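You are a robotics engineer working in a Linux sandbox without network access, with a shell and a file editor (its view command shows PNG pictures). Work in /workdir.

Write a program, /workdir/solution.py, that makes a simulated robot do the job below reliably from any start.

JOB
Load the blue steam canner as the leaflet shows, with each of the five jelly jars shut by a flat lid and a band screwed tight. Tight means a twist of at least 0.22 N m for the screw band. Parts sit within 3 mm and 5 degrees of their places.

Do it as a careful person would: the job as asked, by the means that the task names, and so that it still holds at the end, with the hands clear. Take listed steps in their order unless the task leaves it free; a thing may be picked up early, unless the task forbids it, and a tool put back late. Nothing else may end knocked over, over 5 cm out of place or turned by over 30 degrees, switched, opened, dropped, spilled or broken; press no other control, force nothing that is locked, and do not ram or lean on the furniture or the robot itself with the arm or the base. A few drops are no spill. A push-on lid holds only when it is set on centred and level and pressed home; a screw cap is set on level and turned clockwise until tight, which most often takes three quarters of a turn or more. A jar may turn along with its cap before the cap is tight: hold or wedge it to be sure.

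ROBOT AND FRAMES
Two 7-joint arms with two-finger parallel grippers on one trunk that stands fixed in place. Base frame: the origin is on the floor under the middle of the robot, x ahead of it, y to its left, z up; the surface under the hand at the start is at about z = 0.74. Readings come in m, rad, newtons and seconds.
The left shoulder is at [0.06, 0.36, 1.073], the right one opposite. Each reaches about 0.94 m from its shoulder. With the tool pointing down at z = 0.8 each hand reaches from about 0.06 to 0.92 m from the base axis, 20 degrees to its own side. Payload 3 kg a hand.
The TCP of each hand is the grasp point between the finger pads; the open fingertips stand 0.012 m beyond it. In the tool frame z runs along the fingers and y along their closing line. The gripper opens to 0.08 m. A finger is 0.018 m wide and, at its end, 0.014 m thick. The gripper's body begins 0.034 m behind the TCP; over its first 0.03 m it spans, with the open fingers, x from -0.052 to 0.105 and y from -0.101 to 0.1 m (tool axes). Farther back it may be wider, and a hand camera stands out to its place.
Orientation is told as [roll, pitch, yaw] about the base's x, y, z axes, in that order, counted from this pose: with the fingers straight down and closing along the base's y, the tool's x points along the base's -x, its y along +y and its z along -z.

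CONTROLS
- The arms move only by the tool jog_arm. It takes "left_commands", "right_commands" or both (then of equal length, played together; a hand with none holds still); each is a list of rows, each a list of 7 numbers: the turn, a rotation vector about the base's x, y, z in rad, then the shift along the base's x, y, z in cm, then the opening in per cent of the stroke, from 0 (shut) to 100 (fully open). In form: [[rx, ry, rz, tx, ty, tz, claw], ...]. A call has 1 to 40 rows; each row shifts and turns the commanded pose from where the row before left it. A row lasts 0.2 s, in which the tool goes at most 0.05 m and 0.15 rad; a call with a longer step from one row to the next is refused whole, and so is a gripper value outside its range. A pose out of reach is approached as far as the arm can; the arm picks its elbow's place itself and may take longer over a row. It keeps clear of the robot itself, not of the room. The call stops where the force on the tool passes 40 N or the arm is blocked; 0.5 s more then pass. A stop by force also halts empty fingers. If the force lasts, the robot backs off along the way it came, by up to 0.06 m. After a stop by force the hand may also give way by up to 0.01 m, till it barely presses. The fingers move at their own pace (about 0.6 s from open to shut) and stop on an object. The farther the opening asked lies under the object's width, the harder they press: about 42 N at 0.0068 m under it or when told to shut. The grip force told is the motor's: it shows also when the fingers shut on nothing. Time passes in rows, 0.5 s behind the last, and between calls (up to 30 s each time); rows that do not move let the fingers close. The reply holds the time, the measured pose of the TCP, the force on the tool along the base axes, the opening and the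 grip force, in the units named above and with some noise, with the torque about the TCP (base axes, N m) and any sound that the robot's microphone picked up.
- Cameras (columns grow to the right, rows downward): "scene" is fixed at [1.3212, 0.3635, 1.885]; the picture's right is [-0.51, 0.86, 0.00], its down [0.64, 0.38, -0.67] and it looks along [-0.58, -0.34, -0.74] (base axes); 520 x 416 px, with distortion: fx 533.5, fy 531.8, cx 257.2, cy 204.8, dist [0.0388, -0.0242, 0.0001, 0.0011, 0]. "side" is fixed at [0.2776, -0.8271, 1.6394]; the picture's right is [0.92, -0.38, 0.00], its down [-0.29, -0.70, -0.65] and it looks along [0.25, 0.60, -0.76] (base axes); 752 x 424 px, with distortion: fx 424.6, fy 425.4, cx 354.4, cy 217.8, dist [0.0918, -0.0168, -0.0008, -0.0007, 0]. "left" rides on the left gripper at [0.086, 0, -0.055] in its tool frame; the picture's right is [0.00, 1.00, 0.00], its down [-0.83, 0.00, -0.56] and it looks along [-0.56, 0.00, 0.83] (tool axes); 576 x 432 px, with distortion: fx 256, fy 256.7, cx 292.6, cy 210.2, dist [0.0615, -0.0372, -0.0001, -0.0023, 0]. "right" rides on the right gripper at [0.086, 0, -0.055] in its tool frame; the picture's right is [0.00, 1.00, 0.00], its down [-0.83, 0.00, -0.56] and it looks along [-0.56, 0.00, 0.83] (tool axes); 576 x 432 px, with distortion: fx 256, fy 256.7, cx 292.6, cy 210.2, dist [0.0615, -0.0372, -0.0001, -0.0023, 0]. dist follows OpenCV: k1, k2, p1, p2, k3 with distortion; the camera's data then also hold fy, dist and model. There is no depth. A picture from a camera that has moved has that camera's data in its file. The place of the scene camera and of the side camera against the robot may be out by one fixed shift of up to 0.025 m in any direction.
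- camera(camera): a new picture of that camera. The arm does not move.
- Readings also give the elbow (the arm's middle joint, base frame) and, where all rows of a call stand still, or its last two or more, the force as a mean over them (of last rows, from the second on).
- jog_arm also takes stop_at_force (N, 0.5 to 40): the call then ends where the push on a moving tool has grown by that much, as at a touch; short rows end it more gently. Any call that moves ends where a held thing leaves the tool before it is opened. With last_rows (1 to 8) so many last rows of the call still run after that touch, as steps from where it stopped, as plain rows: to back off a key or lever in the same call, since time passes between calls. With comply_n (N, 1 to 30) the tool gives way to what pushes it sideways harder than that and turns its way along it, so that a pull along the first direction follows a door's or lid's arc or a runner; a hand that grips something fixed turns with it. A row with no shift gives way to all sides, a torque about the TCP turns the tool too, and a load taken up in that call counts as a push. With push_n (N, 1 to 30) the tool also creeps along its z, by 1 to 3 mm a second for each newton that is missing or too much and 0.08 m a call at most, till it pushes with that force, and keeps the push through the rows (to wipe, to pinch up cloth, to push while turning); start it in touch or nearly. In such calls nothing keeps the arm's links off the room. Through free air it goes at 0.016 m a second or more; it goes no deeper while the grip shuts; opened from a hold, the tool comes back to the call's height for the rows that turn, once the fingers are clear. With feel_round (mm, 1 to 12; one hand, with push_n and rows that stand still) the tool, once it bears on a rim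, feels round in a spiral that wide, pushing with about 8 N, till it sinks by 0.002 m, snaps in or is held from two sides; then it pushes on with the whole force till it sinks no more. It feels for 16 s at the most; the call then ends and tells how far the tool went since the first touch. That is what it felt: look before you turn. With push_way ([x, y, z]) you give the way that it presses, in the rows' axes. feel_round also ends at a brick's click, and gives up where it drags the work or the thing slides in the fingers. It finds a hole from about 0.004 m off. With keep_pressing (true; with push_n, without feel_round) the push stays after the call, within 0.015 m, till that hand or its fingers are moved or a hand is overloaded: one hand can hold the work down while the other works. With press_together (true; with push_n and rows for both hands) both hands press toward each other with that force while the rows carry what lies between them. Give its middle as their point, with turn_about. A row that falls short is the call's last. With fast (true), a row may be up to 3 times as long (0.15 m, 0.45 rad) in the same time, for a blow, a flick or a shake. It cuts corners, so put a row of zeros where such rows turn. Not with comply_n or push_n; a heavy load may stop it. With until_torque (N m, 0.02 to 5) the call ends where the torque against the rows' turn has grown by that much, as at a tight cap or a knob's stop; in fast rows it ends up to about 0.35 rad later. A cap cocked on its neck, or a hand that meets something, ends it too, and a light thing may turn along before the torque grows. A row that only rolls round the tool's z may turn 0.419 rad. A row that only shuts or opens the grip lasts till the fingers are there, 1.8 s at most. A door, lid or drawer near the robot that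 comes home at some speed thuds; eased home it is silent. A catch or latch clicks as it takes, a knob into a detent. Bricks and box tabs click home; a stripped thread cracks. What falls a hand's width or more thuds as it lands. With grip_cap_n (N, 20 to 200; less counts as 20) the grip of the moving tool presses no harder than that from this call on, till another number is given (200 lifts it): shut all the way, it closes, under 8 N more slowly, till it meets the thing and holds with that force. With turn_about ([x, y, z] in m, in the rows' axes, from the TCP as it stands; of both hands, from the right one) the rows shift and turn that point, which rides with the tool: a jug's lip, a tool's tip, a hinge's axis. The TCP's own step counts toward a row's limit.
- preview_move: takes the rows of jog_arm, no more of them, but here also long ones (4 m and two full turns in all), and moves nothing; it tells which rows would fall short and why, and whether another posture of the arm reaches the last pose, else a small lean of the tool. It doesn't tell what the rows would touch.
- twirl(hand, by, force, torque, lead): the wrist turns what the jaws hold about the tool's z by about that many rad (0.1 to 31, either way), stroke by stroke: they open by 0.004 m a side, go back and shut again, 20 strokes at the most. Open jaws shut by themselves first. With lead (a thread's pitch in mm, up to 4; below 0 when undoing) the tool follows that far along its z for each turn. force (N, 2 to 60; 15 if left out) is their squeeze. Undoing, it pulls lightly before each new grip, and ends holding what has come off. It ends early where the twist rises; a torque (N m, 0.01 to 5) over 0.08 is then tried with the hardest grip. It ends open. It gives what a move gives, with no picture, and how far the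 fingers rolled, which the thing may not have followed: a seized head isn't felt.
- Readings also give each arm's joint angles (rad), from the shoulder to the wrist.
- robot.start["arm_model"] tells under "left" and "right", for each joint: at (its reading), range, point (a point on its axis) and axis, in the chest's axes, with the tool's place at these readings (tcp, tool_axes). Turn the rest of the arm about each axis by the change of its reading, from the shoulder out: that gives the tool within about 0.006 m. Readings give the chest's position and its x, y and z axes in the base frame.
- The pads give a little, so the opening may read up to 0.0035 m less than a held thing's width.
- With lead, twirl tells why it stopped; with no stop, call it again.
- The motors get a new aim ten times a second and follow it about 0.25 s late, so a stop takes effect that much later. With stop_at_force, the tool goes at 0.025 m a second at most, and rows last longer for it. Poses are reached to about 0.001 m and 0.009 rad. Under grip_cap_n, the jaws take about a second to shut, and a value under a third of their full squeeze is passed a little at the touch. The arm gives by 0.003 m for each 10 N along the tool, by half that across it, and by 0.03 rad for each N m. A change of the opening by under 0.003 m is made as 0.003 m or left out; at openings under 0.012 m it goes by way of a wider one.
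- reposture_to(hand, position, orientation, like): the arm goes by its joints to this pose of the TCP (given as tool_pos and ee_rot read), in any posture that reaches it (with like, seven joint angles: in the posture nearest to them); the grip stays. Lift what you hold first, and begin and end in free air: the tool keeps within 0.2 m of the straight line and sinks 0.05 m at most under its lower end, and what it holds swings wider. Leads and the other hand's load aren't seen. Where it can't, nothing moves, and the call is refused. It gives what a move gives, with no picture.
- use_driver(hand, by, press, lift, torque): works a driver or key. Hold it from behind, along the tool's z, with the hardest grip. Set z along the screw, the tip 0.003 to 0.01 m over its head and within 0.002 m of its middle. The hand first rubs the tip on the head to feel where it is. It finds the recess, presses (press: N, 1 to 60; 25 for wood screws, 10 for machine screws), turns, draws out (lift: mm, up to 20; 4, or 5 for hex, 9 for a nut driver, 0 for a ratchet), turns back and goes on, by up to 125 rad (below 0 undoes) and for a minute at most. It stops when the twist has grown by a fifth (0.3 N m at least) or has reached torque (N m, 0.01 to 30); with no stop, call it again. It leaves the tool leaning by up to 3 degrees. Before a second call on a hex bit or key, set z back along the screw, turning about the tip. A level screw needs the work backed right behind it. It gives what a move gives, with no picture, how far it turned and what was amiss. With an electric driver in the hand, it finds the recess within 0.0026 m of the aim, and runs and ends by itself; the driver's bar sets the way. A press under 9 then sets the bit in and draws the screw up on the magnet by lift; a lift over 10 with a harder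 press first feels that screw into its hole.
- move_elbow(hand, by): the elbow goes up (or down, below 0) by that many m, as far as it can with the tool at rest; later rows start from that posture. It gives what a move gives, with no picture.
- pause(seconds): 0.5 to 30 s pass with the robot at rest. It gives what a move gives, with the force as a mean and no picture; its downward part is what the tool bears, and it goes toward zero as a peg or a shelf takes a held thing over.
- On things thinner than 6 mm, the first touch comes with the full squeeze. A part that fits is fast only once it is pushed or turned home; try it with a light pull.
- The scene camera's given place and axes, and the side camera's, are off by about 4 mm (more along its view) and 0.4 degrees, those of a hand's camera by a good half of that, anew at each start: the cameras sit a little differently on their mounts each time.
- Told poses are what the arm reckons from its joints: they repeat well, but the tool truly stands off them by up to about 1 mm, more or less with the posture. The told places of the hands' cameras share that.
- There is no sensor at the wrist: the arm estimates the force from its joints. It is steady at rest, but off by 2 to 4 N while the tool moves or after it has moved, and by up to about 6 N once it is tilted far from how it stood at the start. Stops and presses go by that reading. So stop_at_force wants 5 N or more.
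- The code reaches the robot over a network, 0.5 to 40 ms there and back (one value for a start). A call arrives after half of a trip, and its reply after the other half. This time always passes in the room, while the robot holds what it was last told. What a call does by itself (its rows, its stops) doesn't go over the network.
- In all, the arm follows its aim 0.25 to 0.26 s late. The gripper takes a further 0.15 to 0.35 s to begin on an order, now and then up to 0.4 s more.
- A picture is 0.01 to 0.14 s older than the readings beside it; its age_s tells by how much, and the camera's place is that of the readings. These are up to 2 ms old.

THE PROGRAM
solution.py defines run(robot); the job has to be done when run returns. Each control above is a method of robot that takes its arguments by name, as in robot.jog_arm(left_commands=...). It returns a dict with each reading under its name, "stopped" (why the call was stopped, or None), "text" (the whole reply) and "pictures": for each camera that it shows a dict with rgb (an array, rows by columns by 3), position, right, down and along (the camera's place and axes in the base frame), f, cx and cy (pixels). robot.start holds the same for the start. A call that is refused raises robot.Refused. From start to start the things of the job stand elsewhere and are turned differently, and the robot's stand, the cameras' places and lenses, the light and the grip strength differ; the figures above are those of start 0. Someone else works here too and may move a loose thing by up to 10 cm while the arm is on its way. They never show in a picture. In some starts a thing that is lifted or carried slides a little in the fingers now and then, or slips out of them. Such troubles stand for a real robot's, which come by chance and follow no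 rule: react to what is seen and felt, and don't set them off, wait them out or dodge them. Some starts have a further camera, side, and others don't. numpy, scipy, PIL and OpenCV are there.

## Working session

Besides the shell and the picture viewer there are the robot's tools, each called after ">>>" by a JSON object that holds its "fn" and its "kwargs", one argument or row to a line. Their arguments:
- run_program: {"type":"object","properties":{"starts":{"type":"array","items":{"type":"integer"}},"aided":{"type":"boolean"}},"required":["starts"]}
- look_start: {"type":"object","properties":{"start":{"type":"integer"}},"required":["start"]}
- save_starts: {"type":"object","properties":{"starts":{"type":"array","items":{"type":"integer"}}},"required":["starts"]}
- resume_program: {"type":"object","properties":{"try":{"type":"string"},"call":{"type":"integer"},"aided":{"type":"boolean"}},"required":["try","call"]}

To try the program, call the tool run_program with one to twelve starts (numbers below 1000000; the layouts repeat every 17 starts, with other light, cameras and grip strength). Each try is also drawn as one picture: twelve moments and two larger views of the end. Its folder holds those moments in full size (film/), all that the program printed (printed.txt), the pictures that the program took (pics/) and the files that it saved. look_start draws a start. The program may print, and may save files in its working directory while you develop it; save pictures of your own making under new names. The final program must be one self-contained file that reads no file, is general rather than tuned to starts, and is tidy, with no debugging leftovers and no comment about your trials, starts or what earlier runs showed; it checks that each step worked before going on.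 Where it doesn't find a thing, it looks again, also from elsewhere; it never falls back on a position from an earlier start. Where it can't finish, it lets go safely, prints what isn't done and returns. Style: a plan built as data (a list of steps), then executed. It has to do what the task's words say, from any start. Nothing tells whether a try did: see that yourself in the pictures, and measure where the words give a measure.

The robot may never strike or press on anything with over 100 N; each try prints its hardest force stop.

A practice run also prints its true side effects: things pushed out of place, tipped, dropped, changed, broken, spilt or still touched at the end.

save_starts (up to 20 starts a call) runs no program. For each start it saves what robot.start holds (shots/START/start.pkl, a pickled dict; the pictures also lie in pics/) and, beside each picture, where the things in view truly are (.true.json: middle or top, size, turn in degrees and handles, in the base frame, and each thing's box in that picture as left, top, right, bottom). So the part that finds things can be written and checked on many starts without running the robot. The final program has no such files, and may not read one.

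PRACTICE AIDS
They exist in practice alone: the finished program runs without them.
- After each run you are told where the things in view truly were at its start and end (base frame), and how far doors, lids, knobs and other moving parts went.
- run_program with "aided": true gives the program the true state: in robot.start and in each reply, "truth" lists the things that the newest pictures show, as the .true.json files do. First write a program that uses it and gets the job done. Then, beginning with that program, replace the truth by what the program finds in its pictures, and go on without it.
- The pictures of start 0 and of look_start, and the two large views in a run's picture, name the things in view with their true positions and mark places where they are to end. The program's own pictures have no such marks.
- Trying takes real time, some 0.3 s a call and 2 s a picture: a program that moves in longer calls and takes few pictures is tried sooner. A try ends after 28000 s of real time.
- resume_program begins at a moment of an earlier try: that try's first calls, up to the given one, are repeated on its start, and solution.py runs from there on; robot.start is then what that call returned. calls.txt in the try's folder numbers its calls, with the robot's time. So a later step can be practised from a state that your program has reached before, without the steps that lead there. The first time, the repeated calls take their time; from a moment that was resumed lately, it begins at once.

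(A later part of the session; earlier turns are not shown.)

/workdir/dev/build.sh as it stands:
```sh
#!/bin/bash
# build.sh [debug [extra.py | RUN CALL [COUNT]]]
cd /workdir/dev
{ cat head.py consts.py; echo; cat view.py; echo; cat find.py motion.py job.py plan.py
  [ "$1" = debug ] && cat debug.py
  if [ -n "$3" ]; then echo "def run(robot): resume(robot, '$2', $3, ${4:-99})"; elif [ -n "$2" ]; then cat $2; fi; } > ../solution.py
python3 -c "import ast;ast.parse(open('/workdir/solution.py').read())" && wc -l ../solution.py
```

View /workdir/runs/073_start609/film.png

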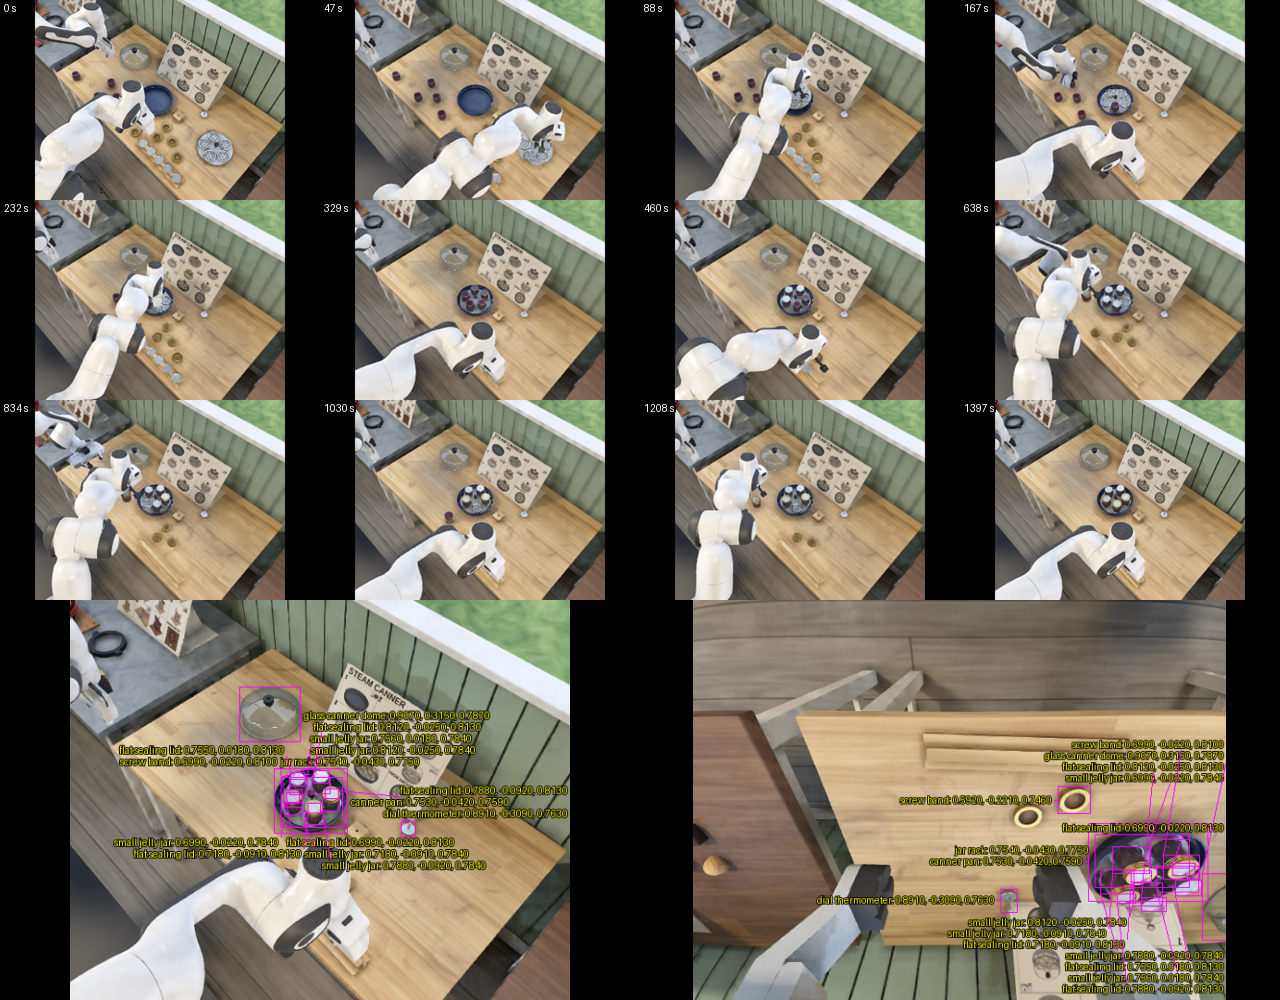

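```bash
cd /workdir/runs; grep -v "find_loose\|locate" 073_start609/log.txt | cut -c1-210 | tail -32
```

```text
 991.4 PRINT #578 band 3 tight: no shut jar is in view 
1042.9 #605 choose [right [[ 0.5683 -0.0179  0.79  ]] [ 0.7187 -0.0912  0.805 ] 0.0620 0.2000] -> [0 A(0.94,0.07) A(0.94,0.07)] 
1076.3 #619 find_body shut jar 0.46 [ 0.5598 -0.0259  0.772 ] tilt 180.0 
1076.3 #619 grip_across [right [ 0.5598 -0.0259  0.793 ] [ 0.  0. -1.] 0.0590 _] -> A(1.47,-0.00) 
1090.9 #624 grasp [right shut jar [ 0.5598 -0.0259  0.793 ] 0.0510] ->  at [ 0.5599 -0.0254  0.7938] w 0.0510 
1102.3    #627 right reposture [ 0.58 -0.26  1.  ] [ 0.1  0.4 -0.4  2.1  1.5  1.8 -2.5] 
1108.3    #629 left reposture [0.58 0.26 1.  ] [ 0.1  0.4 -0.4  2.1  1.5  1.8 -2.5] 
1117.1 #635 gauge [0.0005 0.0001 0.0218] [0. 0. 1.] -> [-0.0005  0.0001  0.0216] [ 0.0038 -0.0072  1.    ] [ 0.5821 -0.0011  1.0006] tilt 90.2 
1124.6 #639 grasp [left shut jar [0.5822 0.0199 1.0005] 0.0510] ->  at [0.5825 0.0204 1.0002] w 0.0510 
1125.8 #640 set_aside [left shut jar 0.0500 0.0000] ->  [[0.5723 0.105  0.79  ] A(-0.05,-0.00)]
1127.9 PRINT #641 band 3 tight: the shut jar isn't where it was 
1134.2    #643 right reposture [ 0.42 -0.42  1.05] [-0.1 -0.5 -0.1  2.7 -0.1  1.  -0.1] 
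1142.8    #646 left reposture [0.42 0.42 1.05] [-0.1 -0.6 -0.1  2.7 -0.1  1.  -0.1] 
1152.7    #648 left jog_arm {'stop_at_force': 7} [0.5724 0.1051 0.7898] yaw -0.04 F [ 0.  -0.1  1.8] T [-0.08 -0.01  0.13] w 0.0510 stopped in row 29 (left hand): the force on the tool changed by as much as was
1202.3 #673 choose [right [[0.5723 0.1041 0.79  ]] [ 0.7187 -0.0912  0.805 ] 0.0620 0.2000] -> [0 A(1.57,0.07) A(0.94,0.07)] 
1214.8 #681 grasp [right shut jar [0.5728 0.1045 0.79  ] 0.0510] ->  at [0.5732 0.1047 0.7911] w 0.0511 
1219.4 #684 slide shut jar 0.0 
1219.4 #684 sight_pocket [_ 0] -> [ 0.7176 -0.0908  0.755 ] 
1226.5    #688 right jog_arm {'stop_at_force': 6} [ 0.7181 -0.0905  0.8062] yaw 0.94 F [0.  0.4 0.5] T [-0.11  0.09 -0.01] w 0.0511 stopped in row 14 (right hand): the force on the tool changed by as much as wa
1226.5 #688 lower shut jar -> [ 0.7176 -0.0908  0.755 ] at [ 0.7181 -0.0905  0.8062] left 0.1 
1230.1 #692 choose [right [[ 0.7181 -0.0916  0.818 ]] [ 0.7181 -0.0916  0.818 ] 0.0580 0.0000] -> [0 A(0.94,-0.00) A(0.94,-0.00)] 
1239.7 #701 grasp [right band [ 0.718  -0.0913  0.818 ] 0.0500] ->  at [ 0.7179 -0.0915  0.8181] w 0.0508 
1248.3    #704 left reposture [0.58 0.26 1.  ] [ 0.1  0.4 -0.4  2.1  1.5  1.8 -2.5] 
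1256.8 #709 grasp [left jar [0.5823 0.     0.93  ] 0.0510] ->  at [ 0.5825 -0.      0.9296] w 0.0508 
1366.4 #813 twist [right [0.5823 0.     0.967 ]] -> True  (-0.03,-0.48) 0.26,-0.05 0.16,-0.05 0.06,-0.05 0.17,0.03 0.24,0.03 0.20,0.04 -0.07,0.03 0.00,0.02 0.08,0.01 0.17,0.02 0.01,0.01 0.10,-0.00 0.07,0.02 0.1
1374.4    #816 left reposture [0.42 0.42 1.05] [-0.1 -0.6 -0.1  2.7 -0.1  1.  -0.1] 
1378.3 #819 slide shut jar 0.0 
1378.3 #819 sight_pocket [_ 0] -> [ 0.7181 -0.0906  0.755 ] 
1385.5    #823 right jog_arm {'stop_at_force': 6} [ 0.7186 -0.0905  0.8189] yaw 0.95 F [-0.3  1.1  0. ] T [-0.19 -0.07  0.01] w 0.0503 stopped in row 14 (right hand): the force on the tool changed by as much as
1385.5 #823 lower shut jar -> [ 0.7181 -0.0906  0.755 ] at [ 0.7186 -0.0905  0.8189] left 0.8 
1389.2    cpu 15.4
1397.0 PRINT #831 resumed: True 
```

```bash
cd /workdir/dev; ./build.sh; cp ../solution.py final_v5.py; awk 'length>120{print FILENAME": "FNR}' ../solution.py; grep -n "open(\|pickle\|truth\|LOG" ../solution.py; python3 -m pyflakes ../solution.py 2>&1 | head
```

```text
1549 ../solution.py
python3.13: No module named pyflakes
```

>>> {"fn": "run_program", "kwargs": {
  "starts": [612,613,614,615,616,617,618,619,620,621,622,623]
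}}

```text
start 612: the program ran to its end; ended at 2160 s after 1148 calls; force stops 1, the hardest at 40 N; side effects: none; picture: runs/074_start612/film.png
truly, at the start (base frame, m): canner pan middle [0.608, -0.138, 0.759], turned -89.0 degrees; jar rack middle [0.646, -0.521, 0.771], turned -168.0 degrees; small jelly jar middle [0.412, 0.363, 0.769], turned -88.0 degrees; flat sealing lid middle [0.407, -0.259, 0.76], turned -93.0 degrees; small jelly jar middle [0.399, 0.278, 0.769], turned -5.0 degrees; flat sealing lid middle [0.404, -0.322, 0.76], turned -93.0 degrees; small jelly jar middle [0.462, 0.051, 0.769], turned -67.0 degrees; flat sealing lid middle [0.401, -0.385, 0.76], turned -93.0 degrees; small jelly jar middle [0.422, -0.073, 0.769], turned -3.0 degrees; flat sealing lid middle [0.399, -0.448, 0.76], turned -93.0 degrees; small jelly jar middle [0.538, 0.025, 0.769], turned -93.0 degrees; flat sealing lid middle [0.396, -0.511, 0.76], turned -93.0 degrees; glass canner dome middle [0.65, 0.179, 0.787], turned 5.0 degrees; dial thermometer middle [0.662, -0.328, 0.763], turned 0.0 degrees; screw band middle [0.496, -0.287, 0.746], turned -86.0 degrees; screw band middle [0.502, -0.366, 0.746], turned -88.0 degrees
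truly, at the end (base frame, m): canner pan middle [0.609, -0.138, 0.759], turned -89.0 degrees; jar rack middle [0.609, -0.141, 0.775], turned -132.0 degrees; small jelly jar middle [0.622, -0.199, 0.784], turned -9.0 degrees; flat sealing lid middle [0.557, -0.17, 0.813], turned -114.0 degrees; small jelly jar middle [0.557, -0.17, 0.784], turned -101.0 degrees; flat sealing lid middle [0.634, -0.087, 0.813], turned -150.0 degrees; small jelly jar middle [0.579, -0.359, 0.769], turned 173.0 degrees; flat sealing lid middle [0.579, -0.359, 0.798], turned 151.0 degrees; small jelly jar middle [0.67, -0.147, 0.784], turned -111.0 degrees; flat sealing lid middle [0.622, -0.199, 0.813], turned 31.0 degrees; small jelly jar middle [0.634, -0.086, 0.784], turned -155.0 degrees; flat sealing lid middle [0.669, -0.148, 0.813], turned 135.0 degrees; glass canner dome middle [0.65, 0.179, 0.787], turned 5.0 degrees; dial thermometer middle [0.662, -0.328, 0.763], turned 0.0 degrees; screw band middle [0.497, -0.286, 0.746], turned -84.0 degrees; screw band middle [0.622, -0.199, 0.81], turned 57.0 degrees
jar 1 into the rack: the jar isn't where it was
band 4 on its jar: the place for the band isn't where it was
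band 4 on its jar: the hand met something on its way to the band
band 4 on its jar: the band isn't where it was
band 4 on its jar: the place for the band isn't where it was
band 4 on its jar: the hand met something on its way to the band
band 4 on its jar: the place for the band isn't where it was
band 4 on its jar: the hand met something on its way to the band
band 4 on its jar: the right hand has no room or reach there
band 4 on its jar: the right hand has no room or reach there
band 4 on its jar: the band isn't where it was
band 4 on its jar: the place for the band isn't where it was
band 4 on its jar: the right arm was stopped in row 21 (right hand): the force on the tool passed its limit at 40 N (the readings are from after the stop); the commanded pose is now the measured one
band 4 on its jar: the right hand has no room or reach there
band 4 on its jar: the hand met something on its way to the band
band 4 on its jar: the right hand has no room or reach there
band 4 on its jar: the right hand has no room or reach there
Not done: band 4 on its jar, band 4 screwed down, band 4 tight, band 5 on its jar, band 5 screwed down, band 5 tight, rack in the pan's middle, dome on the pan, thermometer into the dome.

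start 613: the program ran to its end; ended at 1605 s after 967 calls; force stops 0; side effects: none; picture: runs/074_start613/film.png
truly, at the start (base frame, m): canner pan middle [0.727, -0.069, 0.759], turned -87.0 degrees; jar rack middle [0.831, -0.478, 0.771], turned -169.0 degrees; small jelly jar middle [0.553, 0.4, 0.769], turned -177.0 degrees; flat sealing lid middle [0.519, -0.249, 0.76], turned -95.0 degrees; small jelly jar middle [0.526, 0.303, 0.769], turned -171.0 degrees; flat sealing lid middle [0.513, -0.311, 0.76], turned -95.0 degrees; small jelly jar middle [0.56, 0.209, 0.769], turned -75.0 degrees; flat sealing lid middle [0.507, -0.374, 0.76], turned -95.0 degrees; small jelly jar middle [0.477, 0.066, 0.769], turned 28.0 degrees; flat sealing lid middle [0.502, -0.437, 0.76], turned -95.0 degrees; small jelly jar middle [0.758, 0.121, 0.769], turned 35.0 degrees; flat sealing lid middle [0.496, -0.5, 0.76], turned -95.0 degrees; glass canner dome middle [0.769, 0.334, 0.787], turned 133.0 degrees; dial thermometer middle [0.6, -0.068, 0.763], turned 175.0 degrees; screw band middle [0.563, -0.128, 0.746], turned -83.0 degrees; screw band middle [0.603, -0.291, 0.746], turned -105.0 degrees
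truly, at the end (base frame, m): canner pan middle [0.728, -0.068, 0.759], turned -87.0 degrees; jar rack middle [0.73, -0.067, 0.775], turned -135.0 degrees; small jelly jar middle [0.74, -0.127, 0.784], turned 172.0 degrees; flat sealing lid middle [0.74, -0.127, 0.813], turned -90.0 degrees; small jelly jar middle [0.758, -0.013, 0.784], turned 167.0 degrees; flat sealing lid middle [0.79, -0.078, 0.813], turned -131.0 degrees; small jelly jar middle [0.677, -0.095, 0.784], turned -89.0 degrees; flat sealing lid middle [0.677, -0.095, 0.813], turned 159.0 degrees; small jelly jar middle [0.79, -0.078, 0.784], turned -27.0 degrees; flat sealing lid middle [0.688, -0.025, 0.813], turned 140.0 degrees; small jelly jar middle [0.688, -0.024, 0.784], turned -22.0 degrees; flat sealing lid middle [0.758, -0.013, 0.813], turned -125.0 degrees; glass canner dome middle [0.729, -0.068, 0.815], turned 102.0 degrees; dial thermometer middle [0.73, -0.067, 0.849], turned 25.0 degrees; screw band middle [0.677, -0.095, 0.81], turned -97.0 degrees; screw band middle [0.74, -0.127, 0.81], turned -100.0 degrees
The canner is loaded.

start 614: the program ran to its end; ended at 1811 s after 1053 calls; force stops 0; side effects: none; picture: runs/074_start614/film.png
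truly, at the start (base frame, m): canner pan middle [0.76, -0.04, 0.759], turned -90.0 degrees; jar rack middle [0.817, -0.427, 0.771], turned 87.0 degrees; small jelly jar middle [0.701, 0.328, 0.769], turned 169.0 degrees; flat sealing lid middle [0.573, -0.194, 0.76], turned -90.0 degrees; small jelly jar middle [0.623, 0.308, 0.769], turned -4.0 degrees; flat sealing lid middle [0.573, -0.257, 0.76], turned -90.0 degrees; small jelly jar middle [0.577, 0.139, 0.769], turned -146.0 degrees; flat sealing lid middle [0.573, -0.32, 0.76], turned -90.0 degrees; small jelly jar middle [0.549, 0.005, 0.769], turned 114.0 degrees; flat sealing lid middle [0.573, -0.383, 0.76], turned -90.0 degrees; small jelly jar middle [0.758, 0.189, 0.769], turned -94.0 degrees; flat sealing lid middle [0.573, -0.446, 0.76], turned -90.0 degrees; glass canner dome middle [0.926, 0.303, 0.787], turned 85.0 degrees; dial thermometer middle [0.648, -0.18, 0.752], turned 59.0 degrees; screw band middle [0.593, -0.105, 0.746], turned -92.0 degrees; screw band middle [0.645, -0.26, 0.746], turned -90.0 degrees
truly, at the end (base frame, m): canner pan middle [0.76, -0.04, 0.759], turned -90.0 degrees; jar rack middle [0.761, -0.041, 0.775], turned -161.0 degrees; small jelly jar middle [0.742, 0.017, 0.784], turned 111.0 degrees; flat sealing lid middle [0.743, -0.097, 0.813], turned 174.0 degrees; small jelly jar middle [0.81, -0.005, 0.784], turned -127.0 degrees; flat sealing lid middle [0.811, -0.076, 0.813], turned -47.0 degrees; small jelly jar middle [0.81, -0.077, 0.784], turned -70.0 degrees; flat sealing lid middle [0.702, -0.04, 0.813], turned 165.0 degrees; small jelly jar middle [0.743, -0.097, 0.784], turned -179.0 degrees; flat sealing lid middle [0.81, -0.006, 0.813], turned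 -126.0 degrees; small jelly jar middle [0.701, -0.04, 0.784], turned -57.0 degrees; flat sealing lid middle [0.742, 0.018, 0.813], turned -109.0 degrees; glass canner dome middle [0.762, -0.04, 0.815], turned 19.0 degrees; dial thermometer middle [0.762, -0.041, 0.849], turned -72.0 degrees; screw band middle [0.742, 0.017, 0.81], turned -119.0 degrees; screw band middle [0.701, -0.04, 0.81], turned -63.0 degrees
thermometer into the dome: the thermometer lay too closely hemmed in and is moved
The canner is loaded.

start 615: the program ran to its end; ended at 1975 s after 1269 calls; force stops 0; side effects: none; picture: runs/074_start615/film.png
truly, at the start (base frame, m): canner pan middle [0.708, -0.039, 0.759], turned -90.0 degrees; jar rack middle [0.751, -0.399, 0.771], turned -90.0 degrees; small jelly jar middle [0.479, 0.318, 0.769], turned -164.0 degrees; flat sealing lid middle [0.504, -0.137, 0.76], turned -87.0 degrees; small jelly jar middle [0.563, 0.278, 0.769], turned -95.0 degrees; flat sealing lid middle [0.508, -0.2, 0.76], turned -87.0 degrees; small jelly jar middle [0.493, 0.193, 0.769], turned -100.0 degrees; flat sealing lid middle [0.512, -0.263, 0.76], turned -87.0 degrees; small jelly jar middle [0.498, 0.08, 0.769], turned 77.0 degrees; flat sealing lid middle [0.515, -0.326, 0.76], turned -87.0 degrees; small jelly jar middle [0.72, 0.141, 0.769], turned 20.0 degrees; flat sealing lid middle [0.519, -0.389, 0.76], turned -87.0 degrees; glass canner dome middle [0.759, 0.347, 0.787], turned -118.0 degrees; dial thermometer middle [0.835, -0.239, 0.752], turned 141.0 degrees; screw band middle [0.595, -0.18, 0.746], turned -90.0 degrees; screw band middle [0.595, -0.26, 0.746], turned -90.0 degrees
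truly, at the end (base frame, m): canner pan middle [0.708, -0.038, 0.759], turned -90.0 degrees; jar rack middle [0.709, -0.037, 0.775], turned -60.0 degrees; small jelly jar middle [0.769, -0.043, 0.784], turned -147.0 degrees; flat sealing lid middle [0.769, -0.042, 0.813], turned 166.0 degrees; small jelly jar middle [0.722, -0.096, 0.784], turned 171.0 degrees; flat sealing lid middle [0.664, 0.003, 0.813], turned -127.0 degrees; small jelly jar middle [0.734, 0.018, 0.784], turned -132.0 degrees; flat sealing lid middle [0.722, -0.096, 0.813], turned -149.0 degrees; small jelly jar middle [0.658, -0.067, 0.784], turned -119.0 degrees; flat sealing lid middle [0.658, -0.067, 0.813], turned -46.0 degrees; small jelly jar middle [0.664, 0.002, 0.784], turned -37.0 degrees; flat sealing lid middle [0.734, 0.018, 0.813], turned -144.0 degrees; glass canner dome middle [0.709, -0.038, 0.815], turned -153.0 degrees; dial thermometer middle [0.709, -0.038, 0.849], turned -156.0 degrees; screw band middle [0.734, 0.018, 0.81], turned -111.0 degrees; screw band middle [0.722, -0.096, 0.81], turned -113.0 degrees
jar 1 into the rack: the jar slipped out
band 5 tight: the right arm was stopped in row 4 (right hand): the held thing left the tool; the commanded pose is now the measured one
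thermometer into the dome: the right arm was stopped in row 4 (right hand): the held thing left the tool; the commanded pose is now the measured one
The canner is loaded.

start 616: the program ran to its end; ended at 1538 s after 923 calls; force stops 0; side effects: none; picture: runs/074_start616/film.png
truly, at the start (base frame, m): canner pan middle [0.66, 0.01, 0.759], turned -90.0 degrees; jar rack middle [0.691, -0.326, 0.771], turned -88.0 degrees; small jelly jar middle [0.483, 0.482, 0.769], turned -124.0 degrees; flat sealing lid middle [0.446, -0.147, 0.76], turned -90.0 degrees; small jelly jar middle [0.536, 0.378, 0.769], turned -13.0 degrees; flat sealing lid middle [0.446, -0.21, 0.76], turned -90.0 degrees; small jelly jar middle [0.474, 0.263, 0.769], turned 25.0 degrees; flat sealing lid middle [0.445, -0.273, 0.76], turned -90.0 degrees; small jelly jar middle [0.483, 0.101, 0.769], turned -67.0 degrees; flat sealing lid middle [0.445, -0.336, 0.76], turned -90.0 degrees; small jelly jar middle [0.613, 0.192, 0.769], turned 129.0 degrees; flat sealing lid middle [0.444, -0.399, 0.76], turned -90.0 degrees; glass canner dome middle [0.735, 0.387, 0.787], turned -65.0 degrees; dial thermometer middle [0.454, 0.021, 0.752], turned 163.0 degrees; screw band middle [0.48, -0.066, 0.746], turned -96.0 degrees; screw band middle [0.526, -0.212, 0.746], turned -93.0 degrees
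truly, at the end (base frame, m): canner pan middle [0.66, 0.01, 0.759], turned -90.0 degrees; jar rack middle [0.66, 0.011, 0.775], turned -59.0 degrees; small jelly jar middle [0.719, 0.006, 0.784], turned -113.0 degrees; flat sealing lid middle [0.72, 0.006, 0.813], turned 156.0 degrees; small jelly jar middle [0.674, -0.049, 0.784], turned -118.0 degrees; flat sealing lid middle [0.615, 0.051, 0.813], turned -124.0 degrees; small jelly jar middle [0.609, -0.02, 0.784], turned -19.0 degrees; flat sealing lid middle [0.609, -0.019, 0.813], turned 133.0 degrees; small jelly jar middle [0.683, 0.066, 0.784], turned -106.0 degrees; flat sealing lid middle [0.674, -0.048, 0.813], turned -141.0 degrees; small jelly jar middle [0.615, 0.05, 0.784], turned 67.0 degrees; flat sealing lid middle [0.683, 0.067, 0.813], turned -131.0 degrees; glass canner dome middle [0.66, 0.008, 0.815], turned -100.0 degrees; dial thermometer middle [0.66, 0.009, 0.849], turned 67.0 degrees; screw band middle [0.609, -0.02, 0.81], turned -129.0 degrees; screw band middle [0.615, 0.05, 0.81], turned -82.0 degrees
The canner is loaded.

start 617: the program ran to its end; ended at 1737 s after 1015 calls; force stops 0; side effects: none; picture: runs/074_start617/film.png
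truly, at the start (base frame, m): canner pan middle [0.76, -0.04, 0.759], turned -90.0 degrees; jar rack middle [0.782, -0.363, 0.771], turned -91.0 degrees; small jelly jar middle [0.603, 0.401, 0.769], turned 143.0 degrees; flat sealing lid middle [0.561, -0.147, 0.76], turned -89.0 degrees; small jelly jar middle [0.587, 0.291, 0.769], turned 118.0 degrees; flat sealing lid middle [0.562, -0.21, 0.76], turned -89.0 degrees; small jelly jar middle [0.644, 0.142, 0.769], turned -40.0 degrees; flat sealing lid middle [0.563, -0.273, 0.76], turned -89.0 degrees; small jelly jar middle [0.594, 0.023, 0.769], turned 96.0 degrees; flat sealing lid middle [0.565, -0.336, 0.76], turned -89.0 degrees; small jelly jar middle [0.784, 0.157, 0.769], turned 162.0 degrees; flat sealing lid middle [0.566, -0.399, 0.76], turned -89.0 degrees; glass canner dome middle [0.826, 0.329, 0.787], turned 82.0 degrees; dial thermometer middle [0.898, -0.253, 0.763], turned 107.0 degrees; screw band middle [0.648, -0.189, 0.746], turned -83.0 degrees; screw band middle [0.645, -0.26, 0.746], turned -90.0 degrees
truly, at the end (base frame, m): canner pan middle [0.76, -0.04, 0.759], turned -90.0 degrees; jar rack middle [0.76, -0.039, 0.775], turned -164.0 degrees; small jelly jar middle [0.7, -0.037, 0.784], turned 170.0 degrees; flat sealing lid middle [0.739, -0.096, 0.813], turned -132.0 degrees; small jelly jar middle [0.739, -0.097, 0.784], turned -33.0 degrees; flat sealing lid middle [0.811, -0.006, 0.813], turned -126.0 degrees; small jelly jar middle [0.806, -0.076, 0.784], turned 2.0 degrees; flat sealing lid middle [0.7, -0.037, 0.813], turned -117.0 degrees; small jelly jar middle [0.81, -0.005, 0.784], turned -51.0 degrees; flat sealing lid middle [0.807, -0.075, 0.813], turned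 103.0 degrees; small jelly jar middle [0.745, 0.019, 0.784], turned -46.0 degrees; flat sealing lid middle [0.745, 0.019, 0.813], turned -163.0 degrees; glass canner dome middle [0.761, -0.041, 0.815], turned 100.0 degrees; dial thermometer middle [0.761, -0.041, 0.849], turned 95.0 degrees; screw band middle [0.739, -0.097, 0.81], turned 10.0 degrees; screw band middle [0.806, -0.076, 0.81], turned 165.0 degrees
band 2 tight: the right arm was stopped in row 3 (right hand): the held thing left the tool; the commanded pose is now the measured one
thermometer into the dome: the right arm was stopped in row 5 (right hand): the held thing left the tool; the commanded pose is now the measured one
The canner is loaded.

start 618: the program ran to its end; ended at 1943 s after 1117 calls; force stops 0; side effects: none; picture: runs/074_start618/film.png
truly, at the start (base frame, m): canner pan middle [0.81, -0.09, 0.759], turned -90.0 degrees; jar rack middle [0.859, -0.407, 0.771], turned -90.0 degrees; small jelly jar middle [0.656, 0.282, 0.769], turned 85.0 degrees; flat sealing lid middle [0.609, -0.244, 0.76], turned -89.0 degrees; small jelly jar middle [0.561, 0.099, 0.769], turned -2.0 degrees; flat sealing lid middle [0.61, -0.307, 0.76], turned -89.0 degrees; small jelly jar middle [0.655, 0.118, 0.769], turned 115.0 degrees; flat sealing lid middle [0.61, -0.37, 0.76], turned -89.0 degrees; small jelly jar middle [0.617, -0.043, 0.769], turned -10.0 degrees; flat sealing lid middle [0.611, -0.433, 0.76], turned -89.0 degrees; small jelly jar middle [0.843, 0.1, 0.769], turned 150.0 degrees; flat sealing lid middle [0.612, -0.496, 0.76], turned -89.0 degrees; glass canner dome middle [0.876, 0.301, 0.787], turned 23.0 degrees; dial thermometer middle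 [0.92, -0.306, 0.768], turned 61.0 degrees; screw band middle [0.636, -0.14, 0.746], turned -109.0 degrees; screw band middle [0.7, -0.281, 0.746], turned -110.0 degrees
truly, at the end (base frame, m): canner pan middle [0.811, -0.09, 0.759], turned -90.0 degrees; jar rack middle [0.81, -0.09, 0.775], turned -142.0 degrees; small jelly jar middle [0.869, -0.106, 0.784], turned 45.0 degrees; flat sealing lid middle [0.754, -0.109, 0.813], turned 152.0 degrees; small jelly jar middle [0.844, -0.041, 0.784], turned -101.0 degrees; flat sealing lid middle [0.869, -0.106, 0.813], turned 90.0 degrees; small jelly jar middle [0.813, -0.15, 0.784], turned -70.0 degrees; flat sealing lid middle [0.844, -0.041, 0.813], turned 15.0 degrees; small jelly jar middle [0.773, -0.041, 0.784], turned 27.0 degrees; flat sealing lid middle [0.773, -0.041, 0.813], turned 105.0 degrees; small jelly jar middle [0.755, -0.11, 0.784], turned -64.0 degrees; flat sealing lid middle [0.813, -0.151, 0.813], turned -118.0 degrees; glass canner dome middle [0.81, -0.092, 0.815], turned 41.0 degrees; dial thermometer middle [0.809, -0.092, 0.849], turned -102.0 degrees; screw band middle [0.813, -0.15, 0.81], turned -91.0 degrees; screw band middle [0.869, -0.106, 0.81], turned 79.0 degrees
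jar 5 into the rack: the left arm was stopped in row 4 (left hand): the held thing left the tool; the commanded pose is now the measured one
jar 5 into the rack: the jar isn't where it was
The canner is loaded.

start 619: the program ran to its end; ended at 1667 s after 968 calls; force stops 0; side effects: none; picture: runs/074_start619/film.png
truly, at the start (base frame, m): canner pan middle [0.658, 0.021, 0.759], turned -93.0 degrees; jar rack middle [0.709, -0.357, 0.771], turned -82.0 degrees; small jelly jar middle [0.487, 0.479, 0.769], turned 40.0 degrees; flat sealing lid middle [0.471, -0.117, 0.76], turned -93.0 degrees; small jelly jar middle [0.508, 0.388, 0.769], turned -94.0 degrees; flat sealing lid middle [0.468, -0.18, 0.76], turned -93.0 degrees; small jelly jar middle [0.485, 0.269, 0.769], turned -158.0 degrees; flat sealing lid middle [0.465, -0.243, 0.76], turned -93.0 degrees; small jelly jar middle [0.472, 0.077, 0.769], turned -87.0 degrees; flat sealing lid middle [0.462, -0.306, 0.76], turned -93.0 degrees; small jelly jar middle [0.598, 0.192, 0.769], turned -2.0 degrees; flat sealing lid middle [0.459, -0.369, 0.76], turned -93.0 degrees; glass canner dome middle [0.837, 0.324, 0.787], turned 173.0 degrees; dial thermometer middle [0.779, -0.264, 0.763], turned 82.0 degrees; screw band middle [0.545, -0.13, 0.746], turned -90.0 degrees; screw band middle [0.545, -0.21, 0.746], turned -90.0 degrees
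truly, at the end (base frame, m): canner pan middle [0.658, 0.021, 0.759], turned -93.0 degrees; jar rack middle [0.659, 0.023, 0.775], turned -50.0 degrees; small jelly jar middle [0.682, -0.032, 0.784], turned -31.0 degrees; flat sealing lid middle [0.674, 0.082, 0.813], turned -113.0 degrees; small jelly jar middle [0.72, 0.027, 0.784], turned -170.0 degrees; flat sealing lid middle [0.608, 0.055, 0.813], turned -108.0 degrees; small jelly jar middle [0.608, 0.055, 0.784], turned 157.0 degrees; flat sealing lid middle [0.681, -0.031, 0.813], turned -102.0 degrees; small jelly jar middle [0.674, 0.082, 0.784], turned -125.0 degrees; flat sealing lid middle [0.613, -0.016, 0.813], turned 132.0 degrees; small jelly jar middle [0.613, -0.016, 0.784], turned -41.0 degrees; flat sealing lid middle [0.72, 0.027, 0.813], turned 148.0 degrees; glass canner dome middle [0.659, 0.022, 0.815], turned 150.0 degrees; dial thermometer middle [0.659, 0.023, 0.849], turned -102.0 degrees; screw band middle [0.613, -0.016, 0.81], turned -83.0 degrees; screw band middle [0.608, 0.055, 0.81], turned -78.0 degrees
band 3 on its jar: the right arm was stopped in row 3 (right hand): the held thing left the tool; the commanded pose is now the measured one
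dome on the pan: the left arm was stopped in row 3 (left hand): the held thing left the tool; the commanded pose is now the measured one
The canner is loaded.

start 620: the program ran to its end; ended at 1494 s after 863 calls; force stops 0; side effects: none; picture: runs/074_start620/film.png
truly, at the start (base frame, m): canner pan middle [0.71, -0.09, 0.759], turned -90.0 degrees; jar rack middle [0.758, -0.427, 0.771], turned -90.0 degrees; small jelly jar middle [0.551, 0.333, 0.769], turned 127.0 degrees; flat sealing lid middle [0.515, -0.247, 0.76], turned -92.0 degrees; small jelly jar middle [0.528, 0.246, 0.769], turned -71.0 degrees; flat sealing lid middle [0.514, -0.31, 0.76], turned -92.0 degrees; small jelly jar middle [0.554, 0.158, 0.769], turned 36.0 degrees; flat sealing lid middle [0.512, -0.372, 0.76], turned -92.0 degrees; small jelly jar middle [0.501, -0.027, 0.769], turned -81.0 degrees; flat sealing lid middle [0.51, -0.435, 0.76], turned -92.0 degrees; small jelly jar middle [0.721, 0.073, 0.769], turned 145.0 degrees; flat sealing lid middle [0.509, -0.498, 0.76], turned -92.0 degrees; glass canner dome middle [0.806, 0.285, 0.787], turned 150.0 degrees; dial thermometer middle [0.848, -0.283, 0.763], turned 148.0 degrees; screw band middle [0.595, -0.23, 0.746], turned -90.0 degrees; screw band middle [0.592, -0.306, 0.746], turned -87.0 degrees
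truly, at the end (base frame, m): canner pan middle [0.71, -0.09, 0.759], turned -90.0 degrees; jar rack middle [0.712, -0.09, 0.775], turned -35.0 degrees; small jelly jar middle [0.749, -0.139, 0.784], turned -39.0 degrees; flat sealing lid middle [0.712, -0.029, 0.813], turned -109.0 degrees; small jelly jar middle [0.712, -0.03, 0.784], turned -62.0 degrees; flat sealing lid middle [0.678, -0.139, 0.813], turned -140.0 degrees; small jelly jar middle [0.678, -0.14, 0.784], turned 91.0 degrees; flat sealing lid middle [0.655, -0.072, 0.813], turned 153.0 degrees; small jelly jar middle [0.655, -0.073, 0.784], turned -20.0 degrees; flat sealing lid middle [0.749, -0.139, 0.813], turned 93.0 degrees; small jelly jar middle [0.769, -0.071, 0.784], turned -87.0 degrees; flat sealing lid middle [0.768, -0.071, 0.813], turned 137.0 degrees; glass canner dome middle [0.71, -0.09, 0.815], turned 144.0 degrees; dial thermometer middle [0.711, -0.089, 0.849], turned 73.0 degrees; screw band middle [0.749, -0.139, 0.81], turned 123.0 degrees; screw band middle [0.655, -0.073, 0.81], turned -51.0 degrees
The canner is loaded.

start 621: the program ran to its end; ended at 2252 s after 1268 calls; force stops 0; side effects: none; picture: runs/074_start621/film.png
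truly, at the start (base frame, m): canner pan middle [0.748, 0.064, 0.759], turned -93.0 degrees; jar rack middle [0.753, -0.354, 0.771], turned -173.0 degrees; small jelly jar middle [0.653, 0.488, 0.769], turned -62.0 degrees; flat sealing lid middle [0.504, -0.055, 0.76], turned -87.0 degrees; small jelly jar middle [0.669, 0.378, 0.769], turned -86.0 degrees; flat sealing lid middle [0.506, -0.118, 0.76], turned -87.0 degrees; small jelly jar middle [0.536, 0.387, 0.769], turned 24.0 degrees; flat sealing lid middle [0.509, -0.181, 0.76], turned -87.0 degrees; small jelly jar middle [0.511, 0.194, 0.769], turned -52.0 degrees; flat sealing lid middle [0.512, -0.244, 0.76], turned -87.0 degrees; small jelly jar middle [0.615, 0.238, 0.769], turned -88.0 degrees; flat sealing lid middle [0.515, -0.307, 0.76], turned -87.0 degrees; glass canner dome middle [0.852, 0.404, 0.787], turned 19.0 degrees; dial thermometer middle [0.793, -0.218, 0.763], turned 178.0 degrees; screw band middle [0.588, -0.058, 0.746], turned -89.0 degrees; screw band middle [0.594, -0.166, 0.746], turned -107.0 degrees
truly, at the end (base frame, m): canner pan middle [0.749, 0.064, 0.759], turned -93.0 degrees; jar rack middle [0.747, 0.064, 0.775], turned -144.0 degrees; small jelly jar middle [0.712, 0.111, 0.784], turned -134.0 degrees; flat sealing lid middle [0.691, 0.046, 0.813], turned 165.0 degrees; small jelly jar middle [0.691, 0.046, 0.784], turned -60.0 degrees; flat sealing lid middle [0.712, 0.112, 0.813], turned 60.0 degrees; small jelly jar middle [0.806, 0.045, 0.784], turned -38.0 degrees; flat sealing lid middle [0.782, 0.112, 0.813], turned 150.0 degrees; small jelly jar middle [0.782, 0.112, 0.784], turned 176.0 degrees; flat sealing lid middle [0.806, 0.044, 0.813], turned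 6.0 degrees; small jelly jar middle [0.747, 0.005, 0.784], turned -145.0 degrees; flat sealing lid middle [0.748, 0.005, 0.813], turned -99.0 degrees; glass canner dome middle [0.752, 0.169, 0.818], turned 0.0 degrees; dial thermometer middle [0.793, -0.218, 0.763], turned 178.0 degrees; screw band middle [0.712, 0.111, 0.81], turned -173.0 degrees; screw band middle [0.782, 0.112, 0.81], turned 75.0 degrees
dome on the pan: the left arm was stopped in row 14 (left hand): the held thing left the tool; the commanded pose is now the measured one
dome on the pan: no dome is in view
dome on the pan: no dome is in view
dome on the pan: no dome is in view
dome on the pan: no dome is in view
dome on the pan: no dome is in view
dome on the pan: no dome is in view
dome on the pan: no dome is in view
dome on the pan: no dome is in view
dome on the pan: no dome is in view
dome on the pan: no dome is in view
dome on the pan: the left hand has no room or reach there
dome on the pan: no dome is in view
dome on the pan: no dome is in view
dome on the pan: no dome is in view
dome on the pan: no dome is in view
Not done: dome on the pan, thermometer into the dome.

start 622: the program ran to its end; ended at 1592 s after 945 calls; force stops 0; side effects: none; picture: runs/074_start622/film.png
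truly, at the start (base frame, m): canner pan middle [0.613, -0.033, 0.759], turned -88.0 degrees; jar rack middle [0.72, -0.455, 0.771], turned -76.0 degrees; small jelly jar middle [0.461, 0.397, 0.769], turned -19.0 degrees; flat sealing lid middle [0.408, -0.162, 0.76], turned -93.0 degrees; small jelly jar middle [0.457, 0.314, 0.769], turned 116.0 degrees; flat sealing lid middle [0.405, -0.225, 0.76], turned -93.0 degrees; small jelly jar middle [0.468, 0.217, 0.769], turned -97.0 degrees; flat sealing lid middle [0.401, -0.288, 0.76], turned -93.0 degrees; small jelly jar middle [0.44, 0.023, 0.769], turned 175.0 degrees; flat sealing lid middle [0.398, -0.351, 0.76], turned -93.0 degrees; small jelly jar middle [0.631, 0.136, 0.769], turned -73.0 degrees; flat sealing lid middle [0.394, -0.413, 0.76], turned -93.0 degrees; glass canner dome middle [0.648, 0.322, 0.787], turned -106.0 degrees; dial thermometer middle [0.727, -0.341, 0.763], turned 88.0 degrees; screw band middle [0.497, -0.192, 0.746], turned -91.0 degrees; screw band middle [0.495, -0.26, 0.746], turned -90.0 degrees
truly, at the end (base frame, m): canner pan middle [0.613, -0.033, 0.759], turned -88.0 degrees; jar rack middle [0.614, -0.032, 0.775], turned -37.0 degrees; small jelly jar middle [0.579, -0.081, 0.784], turned -118.0 degrees; flat sealing lid middle [0.672, -0.014, 0.813], turned 134.0 degrees; small jelly jar middle [0.557, -0.013, 0.784], turned 63.0 degrees; flat sealing lid middle [0.65, -0.081, 0.813], turned -121.0 degrees; small jelly jar middle [0.672, -0.014, 0.784], turned 157.0 degrees; flat sealing lid middle [0.579, -0.081, 0.813], turned -139.0 degrees; small jelly jar middle [0.65, -0.081, 0.784], turned 136.0 degrees; flat sealing lid middle [0.557, -0.013, 0.813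], turned -111.0 degrees; small jelly jar middle [0.615, 0.029, 0.784], turned -95.0 degrees; flat sealing lid middle [0.616, 0.029, 0.813], turned -111.0 degrees; glass canner dome middle [0.613, -0.034, 0.815], turned -137.0 degrees; dial thermometer middle [0.613, -0.035, 0.849], turned -115.0 degrees; screw band middle [0.672, -0.014, 0.81], turned -117.0 degrees; screw band middle [0.65, -0.081, 0.81], turned -113.0 degrees
jar 1 into the rack: the left arm was stopped in row 4 (left hand): the held thing left the tool; the commanded pose is now the measured one
The canner is loaded.

start 623: the program ran to its end; ended at 1771 s after 836 calls; force stops 0; side effects: jc flat on the floor; picture: runs/074_start623/film.png
truly, at the start (base frame, m): canner pan middle [0.68, 0.057, 0.759], turned -87.0 degrees; jar rack middle [0.715, -0.284, 0.771], turned -86.0 degrees; small jelly jar middle [0.477, 0.345, 0.769], turned 76.0 degrees; flat sealing lid middle [0.473, -0.094, 0.76], turned -90.0 degrees; small jelly jar middle [0.578, 0.404, 0.769], turned -101.0 degrees; flat sealing lid middle [0.473, -0.157, 0.76], turned -90.0 degrees; small jelly jar middle [0.571, 0.332, 0.769], turned 1.0 degrees; flat sealing lid middle [0.473, -0.22, 0.76], turned -90.0 degrees; small jelly jar middle [0.491, 0.144, 0.769], turned -133.0 degrees; flat sealing lid middle [0.473, -0.283, 0.76], turned -90.0 degrees; small jelly jar middle [0.682, 0.244, 0.769], turned 86.0 degrees; flat sealing lid middle [0.473, -0.346, 0.76], turned -90.0 degrees; glass canner dome middle [0.788, 0.461, 0.787], turned 74.0 degrees; dial thermometer middle [0.754, -0.044, 0.763], turned -47.0 degrees; screw band middle [0.507, 0.053, 0.746], turned 176.0 degrees;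 screw band middle [0.548, -0.167, 0.746], turned -95.0 degrees
truly, at the end (base frame, m): canner pan middle [0.68, 0.057, 0.759], turned -87.0 degrees; jar rack middle [0.682, 0.057, 0.775], turned -155.0 degrees; small jelly jar middle [0.734, 0.029, 0.784], turned -35.0 degrees; flat sealing lid middle [0.725, 0.098, 0.813], turned -131.0 degrees; small jelly jar middle [0.725, 0.098, 0.784], turned 166.0 degrees; flat sealing lid middle [0.36, -0.156, 0.002], turned -83.0 degrees; small jelly jar middle [0.67, -0.002, 0.784], turned -86.0 degrees; flat sealing lid middle [0.657, 0.111, 0.813], turned -164.0 degrees; small jelly jar middle [0.622, 0.049, 0.784], turned 117.0 degrees; flat sealing lid middle [0.699, 0.063, 0.778], turned 110.0 degrees; small jelly jar middle [0.657, 0.111, 0.784], turned -110.0 degrees; flat sealing lid middle [0.622, 0.049, 0.813], turned 104.0 degrees; glass canner dome middle [0.788, 0.461, 0.787], turned 74.0 degrees; dial thermometer middle [0.756, -0.043, 0.763], turned -48.0 degrees; screw band middle [0.507, 0.053, 0.746], turned 176.0 degrees; screw band middle [0.548, -0.167, 0.746], turned -95.0 degrees
lid 4 on its jar: the lid isn't where it was
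lid 4 on its jar: the lid isn't where it was
lid 4 on its jar: the right arm was stopped in row 7 (right hand): the held thing left the tool; the commanded pose is now the measured one
lid 4 on its jar: the right hand has no room or reach there
lid 4 on its jar: the lid isn't properly between the fingers
lid 4 on its jar: the lid isn't where it was
lid 4 on its jar: the right hand has no room or reach there
lid 4 on its jar: the right hand has no room or reach there
lid 4 on its jar: the lid isn't where it was
lid 4 on its jar: the right hand has no room or reach there
lid 4 on its jar: the right hand has no room or reach there
lid 4 on its jar: the lid isn't where it was
lid 4 on its jar: the right hand has no room or reach there
lid 4 on its jar: the right hand has no room or reach there
lid 4 on its jar: the lid isn't where it was
lid 4 on its jar: the right hand has no room or reach there
Not done: lid 4 on its jar, lid 5 on its jar, band 1 on its jar, band 1 screwed down, band 1 tight, band 2 on its jar, band 2 screwed down, band 2 tight, band 3 on its jar, band 3 screwed down, band 3 tight, band 4 on its jar, band 4 screwed down, band 4 tight, band 5 on its jar, band 5 screwed down, band 5 tight, rack in the pan's middle, dome on the pan, thermometer into the dome.
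```

```bash
cd /workdir/runs; ls 074_start612 074_start612/film; ls 074_start612/pics | wc -l; cat 074_start612/printed.txt | head -5; cmp ../solution.py ../dev/final_v5.py && echo same
```

```text
074_start612:
calls.txt
film
film.png
pics
printed.txt
solution.py

074_start612/film:
00_0s.png
01_66s.png
02_129s.png
03_222s.png
04_352s.png
05_542s.png
06_744s.png
07_970s.png
08_1196s.png
09_1470s.png
10_1812s.png
11_2160s.png
610
jar 1 into the rack: the jar isn't where it was
band 4 on its jar: the place for the band isn't where it was
band 4 on its jar: the hand met something on its way to the band
band 4 on its jar: the band isn't where it was
band 4 on its jar: the place for the band isn't where it was
same
```

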